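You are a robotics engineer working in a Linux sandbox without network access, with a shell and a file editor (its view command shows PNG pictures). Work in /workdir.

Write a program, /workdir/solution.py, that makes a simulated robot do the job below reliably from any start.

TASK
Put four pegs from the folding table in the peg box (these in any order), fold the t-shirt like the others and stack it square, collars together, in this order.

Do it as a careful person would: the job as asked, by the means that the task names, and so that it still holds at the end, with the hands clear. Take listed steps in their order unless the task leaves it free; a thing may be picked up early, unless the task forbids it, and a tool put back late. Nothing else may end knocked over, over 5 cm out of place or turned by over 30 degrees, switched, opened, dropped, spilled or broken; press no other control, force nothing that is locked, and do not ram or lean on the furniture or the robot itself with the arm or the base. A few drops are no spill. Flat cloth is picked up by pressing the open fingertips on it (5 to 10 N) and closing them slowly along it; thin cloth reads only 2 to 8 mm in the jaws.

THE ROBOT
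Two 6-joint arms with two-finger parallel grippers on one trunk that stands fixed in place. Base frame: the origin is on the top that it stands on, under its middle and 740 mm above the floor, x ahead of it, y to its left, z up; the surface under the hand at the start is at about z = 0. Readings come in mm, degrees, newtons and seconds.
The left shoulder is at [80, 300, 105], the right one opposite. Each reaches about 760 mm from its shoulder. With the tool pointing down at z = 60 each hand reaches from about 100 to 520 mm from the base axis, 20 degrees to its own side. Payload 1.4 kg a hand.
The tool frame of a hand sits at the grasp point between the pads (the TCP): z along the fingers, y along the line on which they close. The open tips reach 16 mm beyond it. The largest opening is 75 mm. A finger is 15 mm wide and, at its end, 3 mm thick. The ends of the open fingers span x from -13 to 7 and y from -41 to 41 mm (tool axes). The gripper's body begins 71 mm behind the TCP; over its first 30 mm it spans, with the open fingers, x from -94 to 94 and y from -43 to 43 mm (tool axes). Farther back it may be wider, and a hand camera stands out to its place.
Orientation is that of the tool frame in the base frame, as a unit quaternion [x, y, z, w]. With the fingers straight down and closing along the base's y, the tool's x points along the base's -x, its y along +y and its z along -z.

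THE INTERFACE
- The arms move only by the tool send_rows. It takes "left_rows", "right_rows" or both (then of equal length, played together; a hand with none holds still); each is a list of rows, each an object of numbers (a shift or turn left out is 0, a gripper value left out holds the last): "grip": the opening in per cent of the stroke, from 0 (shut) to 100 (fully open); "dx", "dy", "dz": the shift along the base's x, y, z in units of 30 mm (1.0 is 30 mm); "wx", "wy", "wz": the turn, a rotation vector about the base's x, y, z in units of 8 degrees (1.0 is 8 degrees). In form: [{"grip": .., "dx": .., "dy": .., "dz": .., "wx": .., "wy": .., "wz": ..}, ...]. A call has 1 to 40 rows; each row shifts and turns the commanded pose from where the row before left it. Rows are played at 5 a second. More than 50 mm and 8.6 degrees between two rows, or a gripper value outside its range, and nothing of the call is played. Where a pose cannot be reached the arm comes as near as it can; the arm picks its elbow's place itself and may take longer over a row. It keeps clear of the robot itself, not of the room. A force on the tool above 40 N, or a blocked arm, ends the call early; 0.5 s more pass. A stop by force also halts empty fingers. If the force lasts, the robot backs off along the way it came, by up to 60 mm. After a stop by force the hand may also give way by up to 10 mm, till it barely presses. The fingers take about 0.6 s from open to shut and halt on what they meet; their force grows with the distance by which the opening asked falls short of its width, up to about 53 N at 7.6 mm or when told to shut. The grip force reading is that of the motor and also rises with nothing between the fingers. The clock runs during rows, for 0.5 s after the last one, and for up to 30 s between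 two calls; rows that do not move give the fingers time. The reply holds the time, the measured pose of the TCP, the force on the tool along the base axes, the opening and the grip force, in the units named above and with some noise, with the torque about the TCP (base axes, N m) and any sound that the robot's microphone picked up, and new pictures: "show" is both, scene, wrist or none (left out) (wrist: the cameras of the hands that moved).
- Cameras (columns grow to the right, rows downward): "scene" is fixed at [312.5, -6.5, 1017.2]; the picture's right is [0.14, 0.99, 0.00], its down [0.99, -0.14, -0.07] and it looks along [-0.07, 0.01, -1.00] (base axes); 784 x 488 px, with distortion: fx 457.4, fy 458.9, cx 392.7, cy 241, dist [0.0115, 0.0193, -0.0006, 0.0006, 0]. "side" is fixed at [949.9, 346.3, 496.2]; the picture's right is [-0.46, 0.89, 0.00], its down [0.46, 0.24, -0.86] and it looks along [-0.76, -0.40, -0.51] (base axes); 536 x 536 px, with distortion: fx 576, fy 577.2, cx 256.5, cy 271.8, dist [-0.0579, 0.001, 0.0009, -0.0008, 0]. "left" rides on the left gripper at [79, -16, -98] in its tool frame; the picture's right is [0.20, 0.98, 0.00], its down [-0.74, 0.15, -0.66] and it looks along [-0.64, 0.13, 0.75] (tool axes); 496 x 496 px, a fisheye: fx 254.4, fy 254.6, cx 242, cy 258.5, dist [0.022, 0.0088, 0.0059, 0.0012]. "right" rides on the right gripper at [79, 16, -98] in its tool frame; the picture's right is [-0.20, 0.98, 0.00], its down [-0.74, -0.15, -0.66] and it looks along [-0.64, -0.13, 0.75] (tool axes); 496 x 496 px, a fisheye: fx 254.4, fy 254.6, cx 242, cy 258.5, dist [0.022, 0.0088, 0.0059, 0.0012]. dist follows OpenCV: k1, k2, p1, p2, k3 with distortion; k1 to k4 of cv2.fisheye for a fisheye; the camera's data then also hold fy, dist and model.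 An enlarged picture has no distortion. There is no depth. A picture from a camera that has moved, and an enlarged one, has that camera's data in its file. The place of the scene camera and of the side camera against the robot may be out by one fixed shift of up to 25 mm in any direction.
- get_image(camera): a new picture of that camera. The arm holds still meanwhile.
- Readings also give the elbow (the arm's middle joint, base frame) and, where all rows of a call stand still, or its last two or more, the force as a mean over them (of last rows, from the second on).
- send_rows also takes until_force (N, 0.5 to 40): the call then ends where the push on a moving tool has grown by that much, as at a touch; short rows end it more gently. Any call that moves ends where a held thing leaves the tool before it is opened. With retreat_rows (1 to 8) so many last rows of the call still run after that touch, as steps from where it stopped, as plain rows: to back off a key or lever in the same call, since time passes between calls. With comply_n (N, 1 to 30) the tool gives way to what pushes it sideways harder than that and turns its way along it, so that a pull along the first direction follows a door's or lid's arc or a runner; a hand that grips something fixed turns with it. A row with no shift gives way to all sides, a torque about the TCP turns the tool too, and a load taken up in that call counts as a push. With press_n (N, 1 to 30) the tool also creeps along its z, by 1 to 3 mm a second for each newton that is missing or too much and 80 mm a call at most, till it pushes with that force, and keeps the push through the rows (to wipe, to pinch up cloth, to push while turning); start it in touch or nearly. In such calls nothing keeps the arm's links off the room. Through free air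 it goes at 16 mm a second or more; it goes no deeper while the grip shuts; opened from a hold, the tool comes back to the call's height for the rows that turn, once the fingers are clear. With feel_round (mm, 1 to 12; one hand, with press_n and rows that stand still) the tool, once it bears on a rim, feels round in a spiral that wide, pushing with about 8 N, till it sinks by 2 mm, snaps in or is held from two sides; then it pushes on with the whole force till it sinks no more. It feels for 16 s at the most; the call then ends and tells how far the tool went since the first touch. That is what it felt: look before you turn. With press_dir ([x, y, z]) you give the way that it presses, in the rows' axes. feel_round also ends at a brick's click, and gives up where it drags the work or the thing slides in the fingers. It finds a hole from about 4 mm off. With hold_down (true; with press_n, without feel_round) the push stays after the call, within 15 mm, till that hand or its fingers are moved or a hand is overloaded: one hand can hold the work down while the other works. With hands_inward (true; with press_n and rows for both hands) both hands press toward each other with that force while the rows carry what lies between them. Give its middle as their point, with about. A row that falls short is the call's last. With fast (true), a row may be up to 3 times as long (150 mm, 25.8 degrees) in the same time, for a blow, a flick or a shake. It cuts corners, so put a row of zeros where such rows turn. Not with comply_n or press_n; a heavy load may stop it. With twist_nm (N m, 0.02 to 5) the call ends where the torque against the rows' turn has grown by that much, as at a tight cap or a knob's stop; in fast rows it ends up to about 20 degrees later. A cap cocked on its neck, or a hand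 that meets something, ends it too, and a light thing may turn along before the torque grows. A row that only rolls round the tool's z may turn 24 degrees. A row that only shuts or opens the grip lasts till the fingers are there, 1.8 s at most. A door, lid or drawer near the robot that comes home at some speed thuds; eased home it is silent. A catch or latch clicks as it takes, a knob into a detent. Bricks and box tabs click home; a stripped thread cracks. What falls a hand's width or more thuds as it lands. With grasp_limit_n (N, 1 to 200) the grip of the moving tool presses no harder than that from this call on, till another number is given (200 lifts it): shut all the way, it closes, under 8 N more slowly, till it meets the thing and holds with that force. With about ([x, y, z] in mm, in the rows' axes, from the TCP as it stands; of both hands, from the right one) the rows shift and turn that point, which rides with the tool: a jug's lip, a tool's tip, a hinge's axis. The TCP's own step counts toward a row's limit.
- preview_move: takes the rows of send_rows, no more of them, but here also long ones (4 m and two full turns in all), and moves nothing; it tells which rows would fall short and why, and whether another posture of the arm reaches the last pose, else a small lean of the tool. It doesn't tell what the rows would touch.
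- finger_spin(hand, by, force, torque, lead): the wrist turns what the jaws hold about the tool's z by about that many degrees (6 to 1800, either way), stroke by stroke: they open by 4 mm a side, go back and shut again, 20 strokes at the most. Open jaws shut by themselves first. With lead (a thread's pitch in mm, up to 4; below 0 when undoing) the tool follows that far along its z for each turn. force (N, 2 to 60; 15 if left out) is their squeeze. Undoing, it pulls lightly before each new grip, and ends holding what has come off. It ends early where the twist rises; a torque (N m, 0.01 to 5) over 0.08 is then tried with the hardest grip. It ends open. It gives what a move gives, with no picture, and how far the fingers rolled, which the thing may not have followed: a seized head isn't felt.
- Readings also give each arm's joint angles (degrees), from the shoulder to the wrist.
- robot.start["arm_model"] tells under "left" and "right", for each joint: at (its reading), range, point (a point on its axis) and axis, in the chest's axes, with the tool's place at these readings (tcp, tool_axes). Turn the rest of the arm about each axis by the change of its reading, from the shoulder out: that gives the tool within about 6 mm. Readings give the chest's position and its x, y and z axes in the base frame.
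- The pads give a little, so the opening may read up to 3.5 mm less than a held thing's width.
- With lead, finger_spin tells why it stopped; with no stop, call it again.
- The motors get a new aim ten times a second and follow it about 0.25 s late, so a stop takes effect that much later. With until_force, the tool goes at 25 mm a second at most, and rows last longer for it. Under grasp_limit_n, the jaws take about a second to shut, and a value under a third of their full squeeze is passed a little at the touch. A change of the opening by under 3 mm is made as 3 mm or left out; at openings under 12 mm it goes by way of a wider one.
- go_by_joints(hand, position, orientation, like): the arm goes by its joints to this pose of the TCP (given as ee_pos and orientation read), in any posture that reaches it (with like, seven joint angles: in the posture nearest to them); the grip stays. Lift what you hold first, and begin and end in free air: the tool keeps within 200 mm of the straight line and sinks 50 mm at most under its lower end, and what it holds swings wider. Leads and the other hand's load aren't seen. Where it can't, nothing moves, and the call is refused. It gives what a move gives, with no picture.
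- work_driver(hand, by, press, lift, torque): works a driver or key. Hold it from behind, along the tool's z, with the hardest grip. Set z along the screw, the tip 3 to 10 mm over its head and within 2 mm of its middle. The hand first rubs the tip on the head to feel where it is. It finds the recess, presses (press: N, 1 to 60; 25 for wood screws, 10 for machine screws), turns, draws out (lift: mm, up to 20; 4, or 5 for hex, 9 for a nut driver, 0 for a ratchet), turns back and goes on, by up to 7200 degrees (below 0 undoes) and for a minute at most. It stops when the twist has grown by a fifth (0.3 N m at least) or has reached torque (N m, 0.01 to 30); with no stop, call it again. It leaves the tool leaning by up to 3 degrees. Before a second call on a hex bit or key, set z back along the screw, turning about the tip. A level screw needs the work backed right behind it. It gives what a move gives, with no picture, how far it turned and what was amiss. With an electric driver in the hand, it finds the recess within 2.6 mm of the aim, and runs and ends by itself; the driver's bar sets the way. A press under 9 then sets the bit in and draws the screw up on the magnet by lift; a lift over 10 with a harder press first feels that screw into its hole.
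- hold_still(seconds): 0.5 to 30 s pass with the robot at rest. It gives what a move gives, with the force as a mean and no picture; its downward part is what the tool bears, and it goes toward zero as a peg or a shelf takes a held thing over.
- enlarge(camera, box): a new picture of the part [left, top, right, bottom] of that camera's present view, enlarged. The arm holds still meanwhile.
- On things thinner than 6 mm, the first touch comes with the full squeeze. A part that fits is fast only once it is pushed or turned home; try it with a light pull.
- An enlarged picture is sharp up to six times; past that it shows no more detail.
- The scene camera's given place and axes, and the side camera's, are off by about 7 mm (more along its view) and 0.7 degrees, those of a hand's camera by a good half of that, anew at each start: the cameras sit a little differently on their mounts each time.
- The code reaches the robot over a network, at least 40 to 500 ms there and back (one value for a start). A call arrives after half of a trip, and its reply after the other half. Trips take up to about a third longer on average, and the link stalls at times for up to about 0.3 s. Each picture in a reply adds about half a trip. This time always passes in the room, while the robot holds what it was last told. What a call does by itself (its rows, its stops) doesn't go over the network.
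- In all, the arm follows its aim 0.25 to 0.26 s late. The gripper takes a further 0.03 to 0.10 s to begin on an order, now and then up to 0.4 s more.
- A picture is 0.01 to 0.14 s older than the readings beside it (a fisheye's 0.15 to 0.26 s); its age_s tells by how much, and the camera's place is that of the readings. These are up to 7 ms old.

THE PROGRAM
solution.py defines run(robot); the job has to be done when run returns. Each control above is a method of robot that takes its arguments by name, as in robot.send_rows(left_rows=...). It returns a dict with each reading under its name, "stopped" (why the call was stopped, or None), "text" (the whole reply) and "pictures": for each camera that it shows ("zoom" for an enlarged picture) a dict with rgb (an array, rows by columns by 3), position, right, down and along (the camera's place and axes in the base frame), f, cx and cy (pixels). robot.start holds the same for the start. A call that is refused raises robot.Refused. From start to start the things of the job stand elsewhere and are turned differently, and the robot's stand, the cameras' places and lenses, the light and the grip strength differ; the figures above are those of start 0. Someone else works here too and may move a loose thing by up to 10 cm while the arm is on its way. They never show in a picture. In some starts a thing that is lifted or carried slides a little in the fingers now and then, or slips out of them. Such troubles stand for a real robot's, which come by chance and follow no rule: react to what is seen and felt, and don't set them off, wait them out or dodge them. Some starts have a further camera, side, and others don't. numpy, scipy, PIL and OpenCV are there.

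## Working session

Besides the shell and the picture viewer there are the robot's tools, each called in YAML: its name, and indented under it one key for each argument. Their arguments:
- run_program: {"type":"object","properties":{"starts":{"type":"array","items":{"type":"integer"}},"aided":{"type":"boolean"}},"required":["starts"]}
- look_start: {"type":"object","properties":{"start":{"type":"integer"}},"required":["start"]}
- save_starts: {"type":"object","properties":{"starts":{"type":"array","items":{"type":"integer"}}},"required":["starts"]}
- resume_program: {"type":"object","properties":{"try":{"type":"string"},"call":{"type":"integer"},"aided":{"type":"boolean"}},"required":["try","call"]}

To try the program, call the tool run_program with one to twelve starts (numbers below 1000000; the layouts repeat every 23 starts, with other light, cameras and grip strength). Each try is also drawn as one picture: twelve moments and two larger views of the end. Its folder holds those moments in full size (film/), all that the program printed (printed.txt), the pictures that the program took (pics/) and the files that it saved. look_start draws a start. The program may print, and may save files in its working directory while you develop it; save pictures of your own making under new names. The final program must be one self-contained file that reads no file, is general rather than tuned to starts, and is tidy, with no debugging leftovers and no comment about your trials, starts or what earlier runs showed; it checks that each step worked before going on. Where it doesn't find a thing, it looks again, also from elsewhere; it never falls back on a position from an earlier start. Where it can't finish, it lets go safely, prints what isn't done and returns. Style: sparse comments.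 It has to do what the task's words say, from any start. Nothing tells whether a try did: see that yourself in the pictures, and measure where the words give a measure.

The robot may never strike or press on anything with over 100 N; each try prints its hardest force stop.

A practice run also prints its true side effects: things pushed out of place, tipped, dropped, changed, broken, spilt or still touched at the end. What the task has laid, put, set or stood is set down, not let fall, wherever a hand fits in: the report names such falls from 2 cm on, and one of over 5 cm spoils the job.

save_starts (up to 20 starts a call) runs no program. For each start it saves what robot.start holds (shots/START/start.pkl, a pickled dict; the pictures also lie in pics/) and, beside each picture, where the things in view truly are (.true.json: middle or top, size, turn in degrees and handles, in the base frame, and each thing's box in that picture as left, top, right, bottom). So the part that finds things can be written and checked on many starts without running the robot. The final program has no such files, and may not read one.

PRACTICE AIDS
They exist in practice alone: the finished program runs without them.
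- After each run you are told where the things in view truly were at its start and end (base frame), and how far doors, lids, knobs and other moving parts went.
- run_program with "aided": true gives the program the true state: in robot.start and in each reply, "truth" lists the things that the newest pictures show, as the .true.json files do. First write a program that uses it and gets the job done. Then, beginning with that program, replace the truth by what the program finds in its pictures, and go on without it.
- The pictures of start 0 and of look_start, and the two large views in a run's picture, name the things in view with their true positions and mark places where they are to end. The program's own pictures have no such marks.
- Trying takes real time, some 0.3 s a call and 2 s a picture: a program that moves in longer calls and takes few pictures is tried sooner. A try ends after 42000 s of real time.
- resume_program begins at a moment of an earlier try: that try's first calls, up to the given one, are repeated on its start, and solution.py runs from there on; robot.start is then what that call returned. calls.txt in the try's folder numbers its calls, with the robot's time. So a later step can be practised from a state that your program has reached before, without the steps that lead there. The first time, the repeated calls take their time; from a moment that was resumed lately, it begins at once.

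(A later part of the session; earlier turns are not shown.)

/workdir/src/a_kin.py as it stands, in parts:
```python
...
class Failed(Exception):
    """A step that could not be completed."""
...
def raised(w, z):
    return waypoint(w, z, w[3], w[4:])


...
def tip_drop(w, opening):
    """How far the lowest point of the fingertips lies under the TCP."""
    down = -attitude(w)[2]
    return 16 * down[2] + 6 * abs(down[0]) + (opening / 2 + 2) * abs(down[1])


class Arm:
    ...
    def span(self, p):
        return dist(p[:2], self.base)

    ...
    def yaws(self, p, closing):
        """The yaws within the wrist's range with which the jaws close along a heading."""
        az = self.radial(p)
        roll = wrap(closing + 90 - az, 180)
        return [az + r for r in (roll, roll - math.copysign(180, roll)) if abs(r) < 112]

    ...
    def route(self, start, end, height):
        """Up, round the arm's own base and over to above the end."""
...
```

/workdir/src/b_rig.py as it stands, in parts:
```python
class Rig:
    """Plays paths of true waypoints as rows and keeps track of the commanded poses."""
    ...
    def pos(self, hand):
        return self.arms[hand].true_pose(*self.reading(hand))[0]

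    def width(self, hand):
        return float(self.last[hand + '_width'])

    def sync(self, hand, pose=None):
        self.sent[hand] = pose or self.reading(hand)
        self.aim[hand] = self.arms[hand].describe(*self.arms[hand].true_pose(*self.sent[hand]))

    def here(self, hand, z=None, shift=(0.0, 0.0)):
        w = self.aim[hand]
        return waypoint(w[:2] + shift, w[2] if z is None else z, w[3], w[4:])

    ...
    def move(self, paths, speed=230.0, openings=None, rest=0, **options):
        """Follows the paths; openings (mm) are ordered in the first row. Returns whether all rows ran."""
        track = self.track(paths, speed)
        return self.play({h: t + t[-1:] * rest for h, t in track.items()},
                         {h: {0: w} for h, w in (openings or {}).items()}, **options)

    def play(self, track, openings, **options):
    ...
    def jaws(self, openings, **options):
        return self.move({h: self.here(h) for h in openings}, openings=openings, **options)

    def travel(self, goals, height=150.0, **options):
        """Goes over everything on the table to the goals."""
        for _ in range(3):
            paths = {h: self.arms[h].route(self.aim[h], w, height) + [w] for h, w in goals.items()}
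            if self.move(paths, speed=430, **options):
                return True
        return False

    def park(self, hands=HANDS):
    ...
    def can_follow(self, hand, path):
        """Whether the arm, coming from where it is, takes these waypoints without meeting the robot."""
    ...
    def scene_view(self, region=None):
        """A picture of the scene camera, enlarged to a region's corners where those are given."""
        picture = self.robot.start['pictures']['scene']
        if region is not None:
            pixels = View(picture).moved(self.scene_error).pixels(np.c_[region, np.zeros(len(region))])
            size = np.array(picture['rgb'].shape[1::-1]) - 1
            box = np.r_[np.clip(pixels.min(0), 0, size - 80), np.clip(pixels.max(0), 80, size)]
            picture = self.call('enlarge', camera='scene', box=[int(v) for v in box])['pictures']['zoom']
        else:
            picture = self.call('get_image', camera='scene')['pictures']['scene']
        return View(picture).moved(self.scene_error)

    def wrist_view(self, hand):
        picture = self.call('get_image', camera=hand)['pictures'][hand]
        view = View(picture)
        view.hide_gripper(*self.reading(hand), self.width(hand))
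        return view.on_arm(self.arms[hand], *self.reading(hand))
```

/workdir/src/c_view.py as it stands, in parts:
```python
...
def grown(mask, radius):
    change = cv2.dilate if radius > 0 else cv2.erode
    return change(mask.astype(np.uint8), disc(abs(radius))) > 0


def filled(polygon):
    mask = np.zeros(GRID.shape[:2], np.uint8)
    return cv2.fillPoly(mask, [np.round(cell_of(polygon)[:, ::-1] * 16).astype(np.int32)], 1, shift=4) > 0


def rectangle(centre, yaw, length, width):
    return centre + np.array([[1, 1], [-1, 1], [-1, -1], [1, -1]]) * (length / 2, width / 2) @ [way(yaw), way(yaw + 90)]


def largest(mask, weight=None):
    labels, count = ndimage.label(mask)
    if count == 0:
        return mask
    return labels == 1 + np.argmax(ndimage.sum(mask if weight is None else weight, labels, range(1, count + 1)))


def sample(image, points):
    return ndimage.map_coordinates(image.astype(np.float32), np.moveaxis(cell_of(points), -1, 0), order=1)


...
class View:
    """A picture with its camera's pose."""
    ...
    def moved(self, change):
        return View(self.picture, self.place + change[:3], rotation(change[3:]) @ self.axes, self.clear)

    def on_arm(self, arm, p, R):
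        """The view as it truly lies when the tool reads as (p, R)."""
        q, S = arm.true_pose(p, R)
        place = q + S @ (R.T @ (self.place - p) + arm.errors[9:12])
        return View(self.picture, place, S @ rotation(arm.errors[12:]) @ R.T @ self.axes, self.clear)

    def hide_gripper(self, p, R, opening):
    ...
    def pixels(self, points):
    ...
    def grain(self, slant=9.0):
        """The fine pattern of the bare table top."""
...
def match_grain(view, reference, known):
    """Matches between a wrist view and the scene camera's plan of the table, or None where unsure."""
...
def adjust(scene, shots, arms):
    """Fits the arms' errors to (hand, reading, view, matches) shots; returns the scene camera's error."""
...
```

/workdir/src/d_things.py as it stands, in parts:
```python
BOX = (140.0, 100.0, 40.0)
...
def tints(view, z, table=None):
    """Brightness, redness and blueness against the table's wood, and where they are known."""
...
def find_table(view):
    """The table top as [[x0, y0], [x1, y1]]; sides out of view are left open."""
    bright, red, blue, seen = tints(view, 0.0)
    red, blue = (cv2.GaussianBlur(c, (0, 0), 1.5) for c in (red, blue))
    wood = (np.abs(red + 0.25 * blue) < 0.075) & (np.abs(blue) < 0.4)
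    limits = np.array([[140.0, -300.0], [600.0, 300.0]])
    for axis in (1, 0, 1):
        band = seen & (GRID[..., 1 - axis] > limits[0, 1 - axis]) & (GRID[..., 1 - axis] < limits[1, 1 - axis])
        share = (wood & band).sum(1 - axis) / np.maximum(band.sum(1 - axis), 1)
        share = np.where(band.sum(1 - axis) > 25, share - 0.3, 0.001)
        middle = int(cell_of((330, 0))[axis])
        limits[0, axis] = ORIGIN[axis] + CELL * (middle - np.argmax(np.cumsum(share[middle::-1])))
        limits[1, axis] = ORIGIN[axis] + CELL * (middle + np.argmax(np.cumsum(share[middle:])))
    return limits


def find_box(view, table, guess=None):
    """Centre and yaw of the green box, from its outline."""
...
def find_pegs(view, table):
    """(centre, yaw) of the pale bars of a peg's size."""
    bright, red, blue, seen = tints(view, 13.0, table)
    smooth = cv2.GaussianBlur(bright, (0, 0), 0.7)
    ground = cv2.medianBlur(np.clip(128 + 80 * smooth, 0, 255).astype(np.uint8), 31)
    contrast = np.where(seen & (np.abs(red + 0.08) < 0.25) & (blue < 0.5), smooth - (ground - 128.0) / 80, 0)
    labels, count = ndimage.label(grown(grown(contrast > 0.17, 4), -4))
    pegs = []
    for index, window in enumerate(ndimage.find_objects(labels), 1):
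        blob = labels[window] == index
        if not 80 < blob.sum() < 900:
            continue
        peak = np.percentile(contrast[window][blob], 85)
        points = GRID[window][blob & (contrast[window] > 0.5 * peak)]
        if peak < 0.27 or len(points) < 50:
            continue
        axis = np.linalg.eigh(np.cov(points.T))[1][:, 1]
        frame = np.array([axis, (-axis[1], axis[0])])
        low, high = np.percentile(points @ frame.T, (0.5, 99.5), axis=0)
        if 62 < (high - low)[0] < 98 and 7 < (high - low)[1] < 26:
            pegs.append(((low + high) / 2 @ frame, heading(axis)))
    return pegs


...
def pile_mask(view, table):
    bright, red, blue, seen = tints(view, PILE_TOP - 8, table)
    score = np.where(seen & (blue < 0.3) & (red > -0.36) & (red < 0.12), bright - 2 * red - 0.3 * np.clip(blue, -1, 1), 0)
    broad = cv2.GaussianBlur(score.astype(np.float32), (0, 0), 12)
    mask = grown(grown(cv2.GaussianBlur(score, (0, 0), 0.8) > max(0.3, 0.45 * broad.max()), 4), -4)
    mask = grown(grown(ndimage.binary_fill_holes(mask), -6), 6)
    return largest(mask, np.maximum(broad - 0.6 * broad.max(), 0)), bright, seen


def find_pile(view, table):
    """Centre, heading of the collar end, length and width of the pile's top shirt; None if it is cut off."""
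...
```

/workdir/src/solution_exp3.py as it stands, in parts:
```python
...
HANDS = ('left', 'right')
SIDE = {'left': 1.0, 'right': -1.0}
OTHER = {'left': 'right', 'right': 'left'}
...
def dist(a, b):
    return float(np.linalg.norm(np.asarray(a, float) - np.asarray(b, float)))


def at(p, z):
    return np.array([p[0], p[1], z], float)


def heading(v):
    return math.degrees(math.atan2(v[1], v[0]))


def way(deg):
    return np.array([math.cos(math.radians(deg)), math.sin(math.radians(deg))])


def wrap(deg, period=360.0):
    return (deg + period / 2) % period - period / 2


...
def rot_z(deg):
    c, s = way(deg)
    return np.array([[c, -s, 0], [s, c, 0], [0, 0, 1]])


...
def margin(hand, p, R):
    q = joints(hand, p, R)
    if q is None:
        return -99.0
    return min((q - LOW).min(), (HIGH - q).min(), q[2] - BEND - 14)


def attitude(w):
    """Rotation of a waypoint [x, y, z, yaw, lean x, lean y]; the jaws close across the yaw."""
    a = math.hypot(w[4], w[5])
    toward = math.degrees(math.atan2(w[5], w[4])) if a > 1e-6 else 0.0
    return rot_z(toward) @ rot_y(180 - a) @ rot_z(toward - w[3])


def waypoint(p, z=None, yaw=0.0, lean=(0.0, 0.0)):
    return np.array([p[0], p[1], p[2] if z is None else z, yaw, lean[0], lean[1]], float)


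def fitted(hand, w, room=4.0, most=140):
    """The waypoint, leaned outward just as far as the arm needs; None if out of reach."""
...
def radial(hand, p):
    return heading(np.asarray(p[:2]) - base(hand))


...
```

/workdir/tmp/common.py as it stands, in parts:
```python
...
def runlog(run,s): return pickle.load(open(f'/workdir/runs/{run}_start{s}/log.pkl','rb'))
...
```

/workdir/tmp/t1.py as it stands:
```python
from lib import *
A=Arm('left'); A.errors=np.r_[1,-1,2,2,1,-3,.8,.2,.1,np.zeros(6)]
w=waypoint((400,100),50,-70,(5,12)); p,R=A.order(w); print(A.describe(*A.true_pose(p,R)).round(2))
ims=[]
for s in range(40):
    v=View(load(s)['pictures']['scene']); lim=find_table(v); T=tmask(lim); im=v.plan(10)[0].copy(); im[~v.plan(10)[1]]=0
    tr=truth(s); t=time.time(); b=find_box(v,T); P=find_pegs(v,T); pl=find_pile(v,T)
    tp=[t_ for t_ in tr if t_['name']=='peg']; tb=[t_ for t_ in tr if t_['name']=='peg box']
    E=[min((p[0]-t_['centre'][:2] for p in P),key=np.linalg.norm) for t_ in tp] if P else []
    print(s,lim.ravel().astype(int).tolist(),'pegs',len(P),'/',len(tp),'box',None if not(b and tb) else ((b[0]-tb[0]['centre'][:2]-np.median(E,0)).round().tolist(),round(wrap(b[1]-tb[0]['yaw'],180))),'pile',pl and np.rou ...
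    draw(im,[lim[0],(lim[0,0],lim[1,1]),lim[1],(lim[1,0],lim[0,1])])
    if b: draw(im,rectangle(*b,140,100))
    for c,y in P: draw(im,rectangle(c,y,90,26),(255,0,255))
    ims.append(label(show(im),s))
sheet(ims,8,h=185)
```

View /workdir/tmp/a.png

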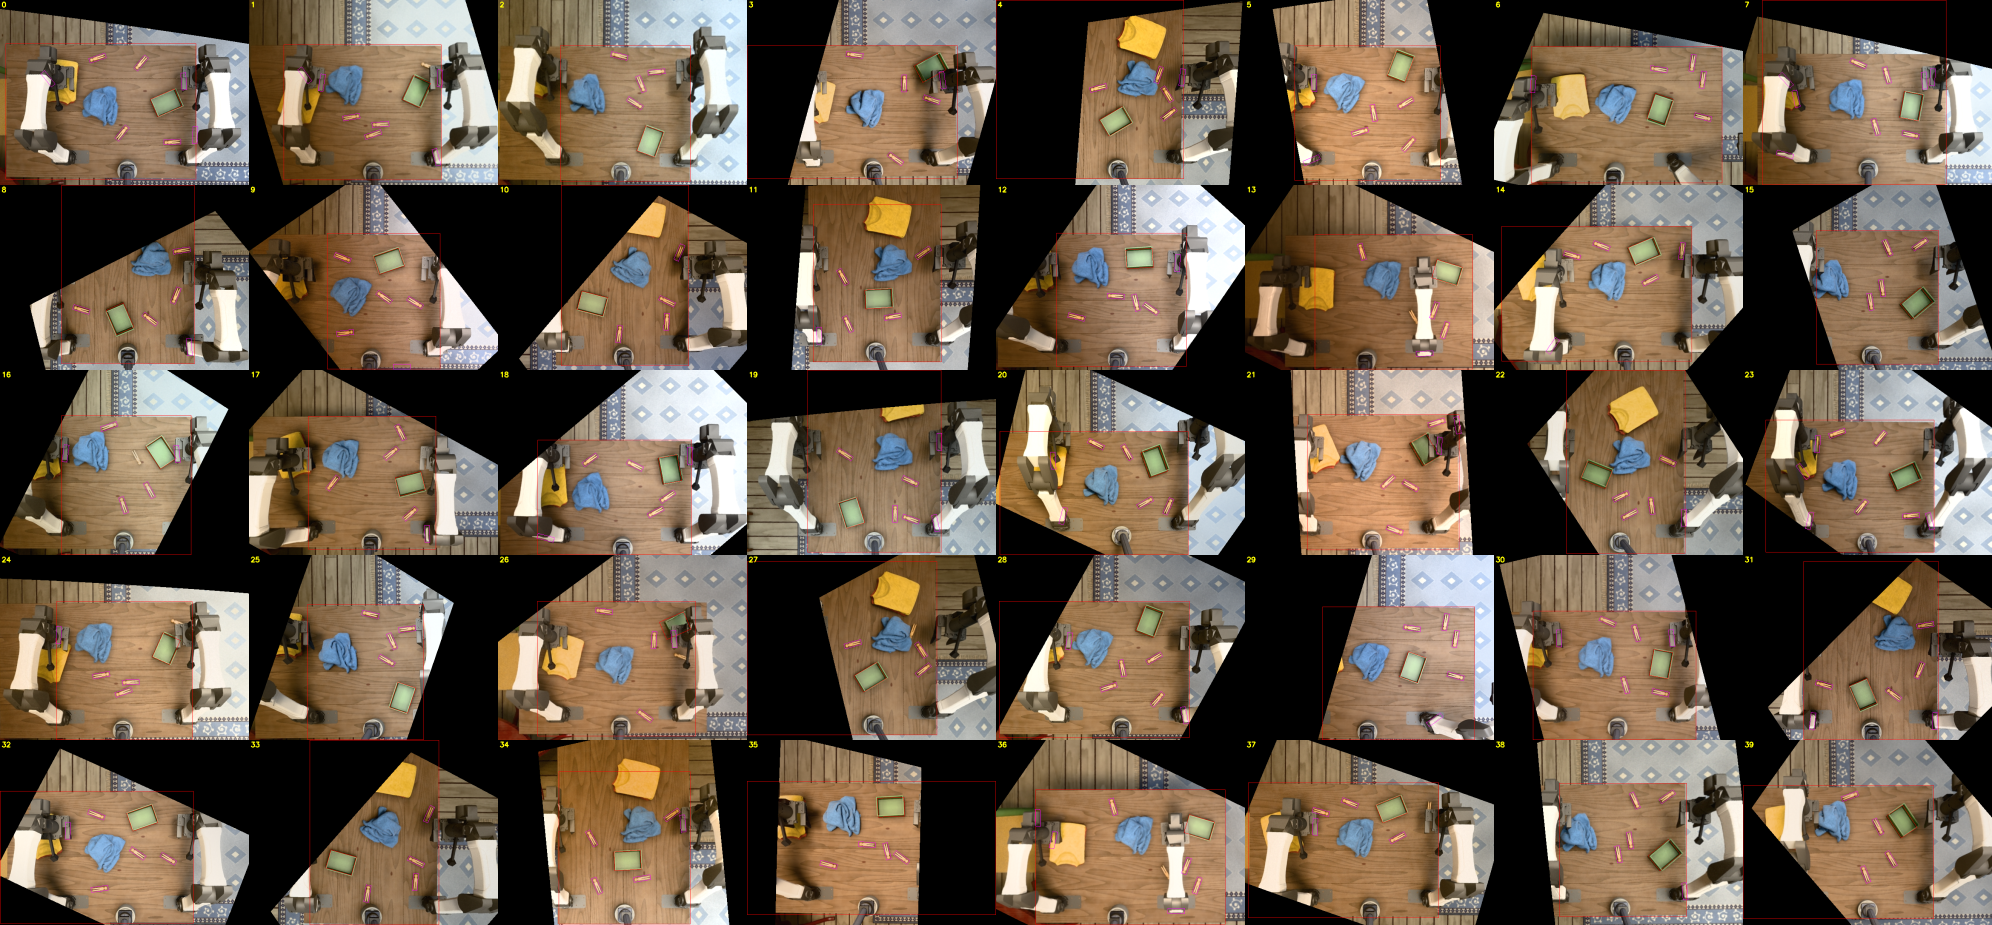

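```bash
cd /workdir && python3 - <<'E'
import sys; sys.path.insert(0,'tmp')
from common import *
st,log=runlog('005',0)
for n,kw,r in log[-4:]:
    for k,c in r['pictures'].items(): print(n,kw,k,{a:np.round(b,3).tolist() if a!='model' else b for a,b in c.items() if a not in('rgb','things')})
s=open('src/d_things.py').read()
s=s.replace("""    limits = np.array([[140.0, -300.0], [600.0, 300.0]])
    for axis in (1, 0, 1):
        band = seen & (GRID[..., 1 - axis] > limits[0, 1 - axis]) & (GRID[..., 1 - axis] < limits[1, 1 - axis])
        share = (wood & band).sum(1 - axis) / np.maximum(band.sum(1 - axis), 1)
        share = np.where(band.sum(1 - axis) > 25, share - 0.3, 0.001)
""","""    limits = np.zeros((2, 2))
    for axis, strips in ((0, (-240, -80, 80, 240)), (1, (180, 300, 420, 540, 610))):
        bands = [seen & (np.abs(GRID[..., 1 - axis] - strip) < 35) for strip in strips]
        counts = np.array([band.sum(1 - axis) for band in bands])
        share = (np.array([(wood & band).sum(1 - axis) for band in bands]) / np.maximum(counts, 20)).max(0)
        share = np.where((counts > 20).sum(0) > 2, share - 0.6, 0.001)
""").replace("""    wood = (np.abs(red + 0.25 * blue) < 0.075) & (np.abs(blue) < 0.4)
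    limits""","""    wood = (np.abs(red + 0.25 * blue) < 0.075) & (np.abs(blue) < 0.4)
    limits""")
s=s.replace("""        if 62 < (high - low)[0] < 98 and 7 < (high - low)[1] < 26:
            pegs.append(((low + high) / 2 @ frame, heading(axis)))
""","""        centre = (low + high) / 2 @ frame
        ring = filled(rectangle(centre, heading(axis), 130, 70)) & ~filled(rectangle(centre, heading(axis), 100, 40)) & seen
        if 62 < (high - low)[0] < 98 and 7 < (high - low)[1] < 26 and bare[ring].sum() > 0.45 * ring.sum():
            pegs.append((centre, heading(axis)))
""").replace("""    pegs = []
""","""    bare = (np.abs(red) < 0.14) & (np.abs(blue) < 0.45) & (np.abs(bright) < 0.6)
    pegs = []
""").replace("peak < 0.27","peak < 0.22").replace("contrast > 0.17","contrast > 0.14")
s=s.replace("""    mask = grown(grown(cv2.GaussianBlur(score, (0, 0), 0.8) > max(0.3, 0.45 * broad.max()), 4), -4)
""","""    mask = grown(grown(cv2.GaussianBlur(score, (0, 0), 0.8) > max(0.38, 0.48 * broad.max()), 4), -4)
""")
open('src/d_things.py','w').write(s)
E
cat >> src/b_rig.py <<'E'

    def peek(self, point, radius, hands=HANDS):
        """A wrist picture of a round patch of the table, from as straight above as an arm can manage."""
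        ring = np.array([at(point + radius * way(a), 20) for a in range(0, 360, 30)])
        options = []
        for hand in hands:
            arm, picture = self.arms[hand], self.robot.start['pictures'][hand]
            p = np.array(self.robot.start[hand + '_ee_pos'], float)
            R = Rot.from_quat(self.robot.start[hand + '_orientation']).as_matrix()
            lens = View(picture)
            lens.hide_gripper(p, R, 0)
            az = arm.radial(point)
            for back, z, roll in itertools.product(range(-120, 281, 50), (160, 230, 300), (0, 45, -45, 90, -90)):
                w = arm.fitted(waypoint(point - back * way(az), z, az + roll))
                if w is None or arm.span(point) - back < 210 or dist(w[:2], (0, 0)) < 200:
                    continue
                turn = attitude(w) @ R.T
                view = View(picture, w[:3] + turn @ (lens.place - p), turn @ lens.axes)
                u, v = np.clip(view.pixels(ring), 0, len(lens.clear) - 1).astype(int).T
                missed = np.mean((lens.clear[v, u] == 0) | (np.minimum(u, v) < 8) | (np.maximum(u, v) > len(lens.clear) - 9))
                options.append((np.sum((ring - view.place) ** 2, 1).max() / view.place[2] ** 1.5 * (1 + 6 * missed), hand, w))
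        if not options:
            return None
        _, hand, w = min(options, key=lambda option: option[0])
        self.park([OTHER[hand]])
        self.travel({hand: w}, openings={hand: 0}, rest=1)
        return self.wrist_view(hand)
E
cat > src/e_pegs.py <<'E'


SURVEY_POSES = ((230, 100, -50), (420, 130, 30), (330, 240, -10), (330, -110, -100), (490, 110, -85), (210, -50, -45),
                (300, 40, -70), (380, 200, -60), (260, 160, -100))
PEG_SLOTS = ((21, 0, 6), (-21, 0, 6), (0, 0, 6), (0, 28, 22))
SEARCH_SPOTS = ((300, -200), (300, 200), (500, 0), (200, 0), (500, -350), (500, 350), (250, -450), (680, -100))


class Bench:
    """The table as the robot knows it: calibration, the pile, and the work with pegs and box."""

    def __init__(self, rig):
        self.rig = rig
        self.table = None
        self.pile = None
        self.box_home = self.box_aside = None

    def look(self, region=None):
        self.rig.park()
        return self.rig.scene_view(region)

    def survey(self):
        """Relates both arms to the scene camera by the wood grain, then measures the pile."""
        rig = self.rig
        scene = self.look()
        self.mark_table(scene)
        reference, known = scene.grain()
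        shots, glances = [], []
        for hand in HANDS:
            matched = 0
            for i, (x, y, yaw) in enumerate(SURVEY_POSES):
                if i >= 6 and matched >= 4:
                    break
                rig.travel({hand: waypoint((x, y * SIDE[hand]), 160, yaw * SIDE[hand])}, openings={hand: 0}, rest=1)
                glances.append((hand, rig.reading(hand), rig.wrist_view(hand)))
                matches = match_grain(glances[-1][2], reference, known & self.table)
                note('grain', hand, i, None if matches is None else len(matches[0]))  # dev
                if matches is not None:
                    shots.append((*glances[-1], matches))
                    matched += 1
            rig.park()
        rig.scene_error = adjust(scene, shots, rig.arms)
        note('calibration', rig.scene_error, rig.arms['left'].errors, rig.arms['right'].errors)  # dev
        for hand in HANDS:
            rig.sync(hand, rig.sent[hand])
        scene = scene.moved(rig.scene_error)
        self.mark_table(scene)
        self.measure_pile([scene] + [view.on_arm(rig.arms[hand], *reading) for hand, reading, view in glances])

    def mark_table(self, view):
        self.limits = find_table(view)
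        self.table = ((GRID > self.limits[0]) & (GRID < self.limits[1])).all(-1)
        note('table', self.limits.ravel())  # dev

    def measure_pile(self, views):
        masks = [pile_mask(view, self.table)[0] for view in views]
        spots = [GRID[m].mean(0) for m in sorted(masks, key=lambda m: abs(m.sum() - 10000))[:2] if m.sum() > 400]
        for spot in spots + [np.array(s, float) for s in SEARCH_SPOTS]:
            for _ in range(2):
                view = self.rig.peek(spot, 160)
                if view is None:
                    break
                self.pile = find_pile(view, self.table)
                note('pile', spot, self.pile)  # dev
                if self.pile and dist(self.pile[0], spot) < 45 and 150 < self.pile[3] < self.pile[2] < 300:
                    return
                mask = pile_mask(view, self.table)[0]
                if mask.sum() < 400:
                    break
                spot = GRID[mask].mean(0)
        self.pile = None

    def search(self, finder):
        """What a finder makes of the scene picture or, failing that, of wrist pictures round the table."""
        found = finder(self.look())
        for spot in SEARCH_SPOTS:
            if found or not sample(self.table, np.array([spot], float))[0]:
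                continue
            view = self.rig.peek(np.array(spot, float), 170)
            found = view and finder(view)
        return found

    def locate_box(self):
        box = self.search(lambda view: find_box(view, self.table))
        if not box:
            raise Failed('the peg box was not found')
        return box

    def loose_pegs(self, view, box):
        inside = filled(rectangle(*box, *BOX[:2]))
        return [peg for peg in find_pegs(view, self.table) if sample(inside, peg[0][None])[0] < 0.5]

    def stow_pegs(self):
        stowed, on_table, tries = 0, 0, []
        for _ in range(14):
            view = self.look()
            box = find_box(view, self.table) or self.locate_box()
            pegs = self.loose_pegs(view, box)
            on_table = max(on_table, len(pegs))
            stowed = min(stowed, max(on_table, 4) - len(pegs))
            note('pegs', stowed, box, pegs)  # dev
            if stowed >= 4:
                return
            pegs = pegs or self.search(lambda v: self.loose_pegs(v, box))
            if not pegs:
                break
            peg = min(pegs, key=lambda p: dist(p[0], box[0]) + 500 * sum(dist(p[0], t) < 20 for t in tries))
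            earlier = sum(dist(peg[0], t) < 20 for t in tries)
            tries.append(peg[0])
            stowed += self.stow(peg, box, PEG_SLOTS[stowed], view, earlier)
        raise Failed(f'only {stowed} of the four pegs are in the box')

    def grips(self, hand, p, closing, opening, height, tilts=(0,)):
        """(cost, waypoint) of the ways to stand the fingertips at a height over p, closing along a heading."""
        arm, found = self.rig.arms[hand], []
        for yaw, lean, tilt in itertools.product(arm.yaws(p, closing), range(-36, 37, 6), tilts):
            w = waypoint(p, 0, yaw, lean * way(yaw) + tilt * way(yaw + 90))
            w[2] = height + tip_drop(w, opening)
            if arm.margin(w) > 4 and arm.margin(raised(w, w[2] + 25)) > 2:
                found.append((abs(lean) + 2.5 * abs(tilt) + 0.03 * abs(yaw - arm.radial(p)) + 0.01 * arm.span(p), w))
        return sorted(found, key=lambda option: option[0])

    def carried(self, hand, pick, start, goal, rise):
        """Waypoints that bring a thing, held at pick, from the pose start to the pose goal or its half turn."""
        arm, found = self.rig.arms[hand], []
        for turn in wrap(goal[1] - start[1], 180) + np.array([0, -180, 180]):
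            spin = rot_z(turn)[:2, :2]
            w = waypoint(goal[0] + spin @ (pick[:2] - start[0]), pick[2] + rise, pick[3] + turn, spin @ pick[4:])
            if abs(w[3] - arm.radial(w)) < 114 and arm.margin(w) > 4:
                found.append(w)
        return found

    def plan_peg(self, peg, goals, skip):
        """Hand, pick and place for the first of the goals that the arms can serve."""
        for goal, rise in goals:
            options = [(cost + 0.02 * abs(place[3] - pick[3]), hand, pick, place) for hand in HANDS
                       for cost, pick in self.grips(hand, peg[0], peg[1] + 90, 36, 4, (0, 7, -7, 14, -14))
                       for place in self.carried(hand, pick, peg, goal, rise)]
            options.sort(key=lambda option: option[0])
            for _, hand, pick, place in options[3 * skip:][:16]:
                above = self.rig.arms[hand].within
                if self.rig.can_follow(hand, [above(raised(pick, 90)), pick, above(raised(pick, 90)), above(raised(place, 90)), place]):
                    return hand, pick, place, goal
        return None

    def stow(self, peg, box, slot, view, skip):
        """Brings a peg into the box, or to a free spot that both hands reach. Returns whether it is in the box."""
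        rig = self.rig

        def seat(box):
            return box[0] + slot[0] * way(box[1] + 90), box[1] + slot[1]

        _, red, blue, seen = tints(view, 0.0, self.table)
        taken = ~seen | (np.abs(red) > 0.2)
        for centre, yaw in find_pegs(view, self.table):
            taken |= filled(rectangle(centre, yaw, 90, 30))
        room = ndimage.distance_transform_edt(~grown(grown(taken, -3), 3)) * CELL
        free = GRID.reshape(-1, 2)[np.argmax(np.minimum(room, 90) - 0.15 * np.linalg.norm(GRID - (280, 0), axis=-1))]
        goals = [(seat(box), slot[2])] + [((free, yaw), 1) for yaw in (0, 60, 120)]
        plan = self.plan_peg(peg, goals, skip) or self.plan_peg(peg, goals, 0)
        note('plan', plan)  # dev
        if plan is None:
            return False
        hand, pick, place, goal = plan
        to_box = goal is goals[0][0]
        rig.travel({hand: raised(pick, 85)}, openings={hand: 38}, rest=1)
        close = [p for p in find_pegs(rig.wrist_view(hand), self.table) if dist(p[0], peg[0]) < 130]
        note('hover', [p[0] - peg[0] for p in close])  # dev
        if close and min(dist(p[0], peg[0]) for p in close) > 14 and not skip:
            return False
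        if not rig.move({hand: [raised(pick, 50), pick]}, speed=110, rest=1):
            rig.jaws({hand: 38})
            return False
        rig.jaws({hand: 0})
        if not 8 < rig.width(hand) < 24:
            rig.jaws({hand: 38})
            return False
        heap = grown(shirt_mask(view, self.table, 50.0), 60)
        way_over = np.array(rig.arms[hand].route(pick, place, 0))[:, :2]
        height = 145 if sample(heap, np.linspace(way_over[:-1], way_over[1:], 6)).any() else 85
        rig.move({hand: rig.arms[hand].route(pick, place, height) + [raised(place, 85)]}, rest=1)
        if to_box and rig.width(hand) > 8:
            now = find_box(rig.wrist_view(hand), self.table, box)
            note('box', now and (now[0] - box[0], wrap(now[1] - box[1], 180)))  # dev
            if now and (dist(now[0], box[0]) > 9 or abs(wrap(now[1] - box[1], 180)) > 8):
                box = self.locate_box()
                options = self.carried(hand, pick, peg, seat(box), slot[2])
                to_box = bool(options)
                place = options[0] if options else raised(pick, pick[2] + 1)
                rig.travel({hand: raised(place, 85)}, rest=1)
        if rig.width(hand) < 8:
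            return False
        seated = rig.move({hand: [raised(place, 55), place]}, speed=90, rest=1)
        held, sunk = rig.width(hand), rig.pos(hand)[2] - place[2]
        note('place', seated, held, sunk)  # dev
        rig.jaws({hand: held + 7})
        rig.move({hand: rig.here(hand, 80)}, speed=150)
        return to_box and held > 8

    def plan_drag(self, box, stations):
        """Hand and waypoints that drag the box by a wall through poses (centre, yaw or None)."""
        options = []
        for hand, side in itertools.product(HANDS, (0, 90, 180, 270)):
            wall = box[0] + way(box[1] + side) * (BOX[side % 180 // 90] / 2 - 4)
            for cost, pick in self.grips(hand, wall, box[1] + side, 8, 24, (0, 6, -6)):
                for end in self.carried(hand, pick, box, stations[-1], 0):
                    path = [pick]
                    for centre, yaw in stations:
                        turn = (end[3] - pick[3]) * (yaw == stations[-1][1])
                        spin = rot_z(turn)[:2, :2]
                        path.append(waypoint(centre + spin @ (pick[:2] - box[0]), pick[2], pick[3] + turn, spin @ pick[4:]))
                    options.append((cost + 0.05 * abs(end[3] - pick[3]) + 10 * (side % 180 > 0), hand, path))
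        options.sort(key=lambda option: option[0])
        for _, hand, path in options[:30]:
            above = self.rig.arms[hand].within
            if self.rig.can_follow(hand, [above(raised(path[0], 95))] + path + [above(raised(path[-1], 95))]):
                return hand, path
        return None

    def drag_box(self, box, stations):
        """Returns the box's pose after one attempt."""
        rig = self.rig
        plan = self.plan_drag(box, stations)
        note('drag', box, stations, plan)  # dev
        if plan is None:
            return box
        hand, path = plan
        rig.park([OTHER[hand]])
        rig.travel({hand: raised(path[0], 95)}, openings={hand: 26}, rest=1)
        now = find_box(rig.wrist_view(hand), self.table, box)
        note('box', now and (now[0] - box[0], wrap(now[1] - box[1], 180)))  # dev
        if now and dist(now[0], box[0]) > 12:
            return now
        if rig.move({hand: [raised(path[0], 68), path[0]]}, speed=90, rest=1):
            rig.jaws({hand: 0}, grasp_limit_n=25)
            if 2 < rig.width(hand) < 15:
                rig.move({hand: path[1:]}, speed=130, rest=1)
            rig.jaws({hand: 22}, grasp_limit_n=200)
        rig.move({hand: rig.here(hand, 95)}, speed=150, rest=1)
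        return find_box(rig.wrist_view(hand), self.table, stations[-1]) or self.locate_box()

    def clear_box(self):
        """Slides the box beside the trunk, to make room for the shirt."""
        box = self.box_home = self.locate_box()
        x = max(self.limits[0, 0], -45) + BOX[0] / 2 + 6
        for attempt in range(5):
            y = math.copysign(118, box[0][1] * (1 if attempt < 3 else -1))
            goal = np.array([x, y])
            if dist(box[0], goal) < 14 and abs(wrap(box[1], 180)) < 10:
                break
            stations = [(goal + (140, 0), 0.0)] if dist(box[0], goal) > 45 else []
            if 45 < dist(box[0], goal) < 150:
                stations.insert(0, (goal + (150, 0), None))
            box = self.drag_box(box, stations + [(goal, 0.0)])
            self.box_aside = box
        note('box aside', box)  # dev
        if box[0][0] > 70:
            raise Failed('the peg box could not be moved out of the way')

    def restore_box(self):
        box, home = self.box_aside, self.box_home
        for _ in range(4):
            if box is None or dist(box[0], home[0]) < 15 and abs(wrap(box[1] - home[1], 180)) < 10:
                self.box_aside = None
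                note('box home', box, home)  # dev
                return
            stations = [(np.array([180.0, box[0][1]]), None)] if box[0][0] < 130 else []
            box = self.box_aside = self.drag_box(box, stations + [home])
        raise Failed('the peg box is not back in its place')
E
cat > src/f_shirt.py <<'E'


def shirt_mask(view, table, z=3.0):
    rgb, seen = view.plan(z)
    r, g, b = cv2.split(rgb)
    loose = seen & table & (b > r + 6) & (b > 0.95 * g)
    return largest(grown(grown(loose, -2), 2), (b > 1.35 * r) & loose)
E
cat > src/devlog.py <<'E'


import pickle, time
_LOG = []
_F = []
def _fmt(x):
    if isinstance(x, np.ndarray): return np.round(x, 1).tolist()
    if isinstance(x, (float, np.floating)): return round(float(x), 2)
    if isinstance(x, (list, tuple)): return [_fmt(y) for y in x]
    if isinstance(x, dict): return {k: _fmt(y) for k, y in x.items()}
    return x
def note(*a):
    if not _F: _F.append(open('log.txt', 'w'))
    print(*[_fmt(x) for x in a], file=_F[0], flush=True)
    if not str(a[0]).startswith('  #'): _LOG.append(('note', a, {}))
_call = Rig.call
_N = [0]
def _logged(self, name, **kw):
    t = time.time()
    r = _call(self, name, **kw)
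    _N[0] += 1
    notes = [l[:170] for l in r['text'].split('\n') if not l.startswith(('left_', 'right_', 'chest', 'time', 'left joints', 'right joints', 'taken', 'stops so far'))]
    hands = [h for h in HANDS if h + '_rows' in kw and h + '_ee_pos' in r]
    st = ' '.join(f"{h[0]}{np.round(self.pos(h)).astype(int).tolist()} w{r[h+'_width']} F{np.round(r[h+'_ft_force']).astype(int).tolist()}" for h in hands)
    n = len(kw[hands[0] + '_rows']) if hands else kw.get('camera', '')
    note(f"  #{_N[0]} t={r.get('time')} +{time.time()-t:.0f}s {name} {n} {st}", *notes)
    for x in r.get('truth') or []:
        if x['name'] == 'blue t-shirt' and name != 'preview_move' and r.get('pictures'): note('  # shirt', np.array(x['own_corners']).astype(int).tolist(), x['neck'], x['lies_open'])
    _LOG.append((name, kw, dict(r, call=_N[0], errors={h: self.arms[h].errors.copy() for h in HANDS}, scene_error=self.scene_error.copy(), aim={h: self.aim[h].copy() for h in HANDS},
                 reading={h: self.reading(h) for h in HANDS}, widths={h: self.width(h) for h in HANDS})))
    return r
Rig.call = _logged
def dump(robot):
    with open('log.pkl', 'wb') as f: pickle.dump((robot.start, _LOG), f)
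E
cat > src/exp5.py <<'E'

def run(robot):
    try:
        rig=Rig(robot); B=Bench(rig); B.survey(); B.stow_pegs(); B.clear_box()
        B.look(rectangle(np.array([380.,0]),0,560,620))
        h='right'; w=waypoint((200,-120),0,90); w[2]=-8+tip_drop(w,35)
        for d in (0,0.6,1.2,2.5):
            rig.travel({h:raised(w,60)},height=60 if d else 150,openings={h:35},rest=1); rig.move({h:w},speed=130,rest=1); t=rig.last['time']
            rig.play({h:[w+[0,0,z*d,0,0,0] for z in (-1,0,-1,0)]},{h:{0:26,1:17,2:9,3:0}}); note('timing',d,rig.last['time']-t,rig.width(h),rig.pos(h)-w[:3])
        rig.move({h:raised(w,100)})
        B.restore_box(); B.look()
    except Exception as e:
        import traceback; note(traceback.format_exc()); print(repr(e)[:100])
    finally: dump(robot)
E
cat > build.sh <<'E'
#!/bin/bash
# usage: build.sh expN  |  build.sh final
cd /workdir
if [ "$1" = final ]; then cat src/[a-h]_*.py src/z_run.py | grep -v '# dev$' > solution.py
else cat src/[a-h]_*.py src/devlog.py src/$1.py > solution.py; fi
python3 -m py_compile solution.py && wc -l solution.py
E
chmod +x build.sh; rm src/kin.py src/motion.py src/exp2.py src/exp3.py src/exp4.py src/solution_exp3.py; ./build.sh exp5; cd tmp; python3 t1.py | cut -c1-42 | paste - - - 
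```

```text
get_image {'camera': 'scene'} scene {'position': [312.5, -6.5, 1017.2], 'right': [0.142, 0.99, 0.0], 'down': [0.987, -0.142, -0.073], 'along': [-0.072, 0.01, -0.997], 'f': 457.4, 'cx': 392.7, 'cy': 241.0, 'fy': 458.9, 'dist': [0.012, 0.019, -0.001, 0.001, 0.0], 'model': 'radial', 'age_s': 0.046}
get_image {'camera': 'side'} side {'position': [949.9, 346.3, 496.2], 'right': [-0.461, 0.887, 0.0], 'down': [0.456, 0.237, -0.858], 'along': [-0.761, -0.396, -0.514], 'f': 576.0, 'cx': 256.5, 'cy': 271.8, 'fy': 577.2, 'dist': [-0.058, 0.001, 0.001, -0.001, 0.0], 'model': 'radial', 'age_s': 0.015}
enlarge {'camera': 'scene', 'box': [225, 111, 524, 410]} zoom {'position': [312.5, -6.5, 1017.2], 'right': [0.142, 0.99, 0.0], 'down': [0.987, -0.142, -0.073], 'along': [-0.072, 0.01, -0.997], 'f': 750.7, 'cx': 421.8, 'cy': 212.2, 'age_s': 0.045}
enlarge {'camera': 'scene', 'box': [319, 149, 408, 238]} zoom {'position': [312.5, -6.5, 1017.2], 'right': [0.142, 0.99, 0.0], 'down': [0.987, -0.142, -0.073], 'along': [-0.072, 0.01, -0.997], 'f': 2520.0, 'cx': 552.8, 'cy': 504.8, 'age_s': 0.034}
1025 solution.py
[400. 100.  50. -70.   5.  12.]	0 [-52, -460, 666, 646] pegs 6 / 4 box ([-	1 [-56, -360, 664, 488] pegs 4 / 4 box ([5
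2 [-64, -362, 660, 374] pegs 4 / 4 box ([-	3 [-46, -456, 660, 298] pegs 5 / 4 box ([1	4 [-48, -336, 898, 658] pegs 4 / 4 box ([-
5 [-56, -378, 654, 390] pegs 4 / 4 box ([4	6 [-68, -550, 652, 462] pegs 4 / 4 box ([-	7 [-80, -452, 624, 606] pegs 5 / 4 box ([-
8 [-48, -374, 898, 658] pegs 4 / 4 box ([-	9 [-80, -354, 790, 250] pegs 4 / 4 box ([5	10 [-58, -352, 898, 658] pegs 3 / 4 box ([
11 [-38, -374, 772, 306] pegs 5 / 4 box ([	12 [-80, -350, 646, 344] pegs 4 / 4 box ([	13 [-76, -548, 640, 600] pegs 4 / 4 box ([
14 [-34, -392, 680, 340] pegs 4 / 4 box ([	15 [-50, -378, 660, 270] pegs 4 / 4 box ([	16 [-80, -354, 658, 350] pegs 5 / 4 box ([
17 [-50, -334, 654, 610] pegs 5 / 4 box ([	18 [-80, -368, 530, 402] pegs 4 / 4 box ([	19 [-66, -374, 898, 340] pegs 4 / 4 box ([
20 [-80, -358, 574, 310] pegs 4 / 4 box ([	21 [-56, -660, 662, 356] pegs 4 / 4 box ([	22 [-72, -354, 898, 276] pegs 5 / 4 box ([
23 [-66, -352, 634, 548] pegs 7 / 4 box ([	24 [-80, -356, 652, 568] pegs 3 / 4 box ([	25 [-74, -276, 636, 400] pegs 4 / 4 box ([
26 [-58, -390, 654, 402] pegs 3 / 4 box ([	27 [-54, -348, 898, 658] pegs 3 / 4 box ([	28 [-68, -366, 656, 386] pegs 5 / 4 box ([
29 [-80, -558, 898, 658] pegs 4 / 4 box ([	30 [-80, -410, 602, 452] pegs 6 / 4 box ([	31 [-80, -378, 898, 658] pegs 4 / 4 box ([
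32 [-74, -364, 628, 480] pegs 5 / 4 box ([	33 [-80, -350, 898, 658] pegs 5 / 4 box ([	34 [-76, -366, 774, 348] pegs 4 / 4 box ([
35 [-80, -660, 678, 658] pegs 4 / 4 box ([	36 [-78, -556, 636, 454] pegs 6 / 4 box ([	37 [-42, -370, 670, 644] pegs 2 / 4 box ([
38 [-40, -362, 672, 332] pegs 4 / 4 box ([	39 [-50, -352, 658, 328] pegs 4 / 4 box ([	
```

```bash
cd /workdir && ls && cat build.sh && wc -l src/*.py
```

```text
__pycache__
build.sh
old
pics
runs
shots
solution.py
src
start0
tmp
#!/bin/bash
# usage: build.sh expN  |  build.sh final
cd /workdir
if [ "$1" = final ]; then cat src/[a-h]_*.py src/z_run.py | grep -v '# dev$' > solution.py
else cat src/[a-h]_*.py src/devlog.py src/$1.py > solution.py; fi
python3 -m py_compile solution.py && wc -l solution.py
  198 src/a_kin.py
  170 src/b_rig.py
  207 src/c_view.py
  126 src/d_things.py
   34 src/devlog.py
  269 src/e_pegs.py
   14 src/exp5.py
    7 src/f_shirt.py
 1025 total
```

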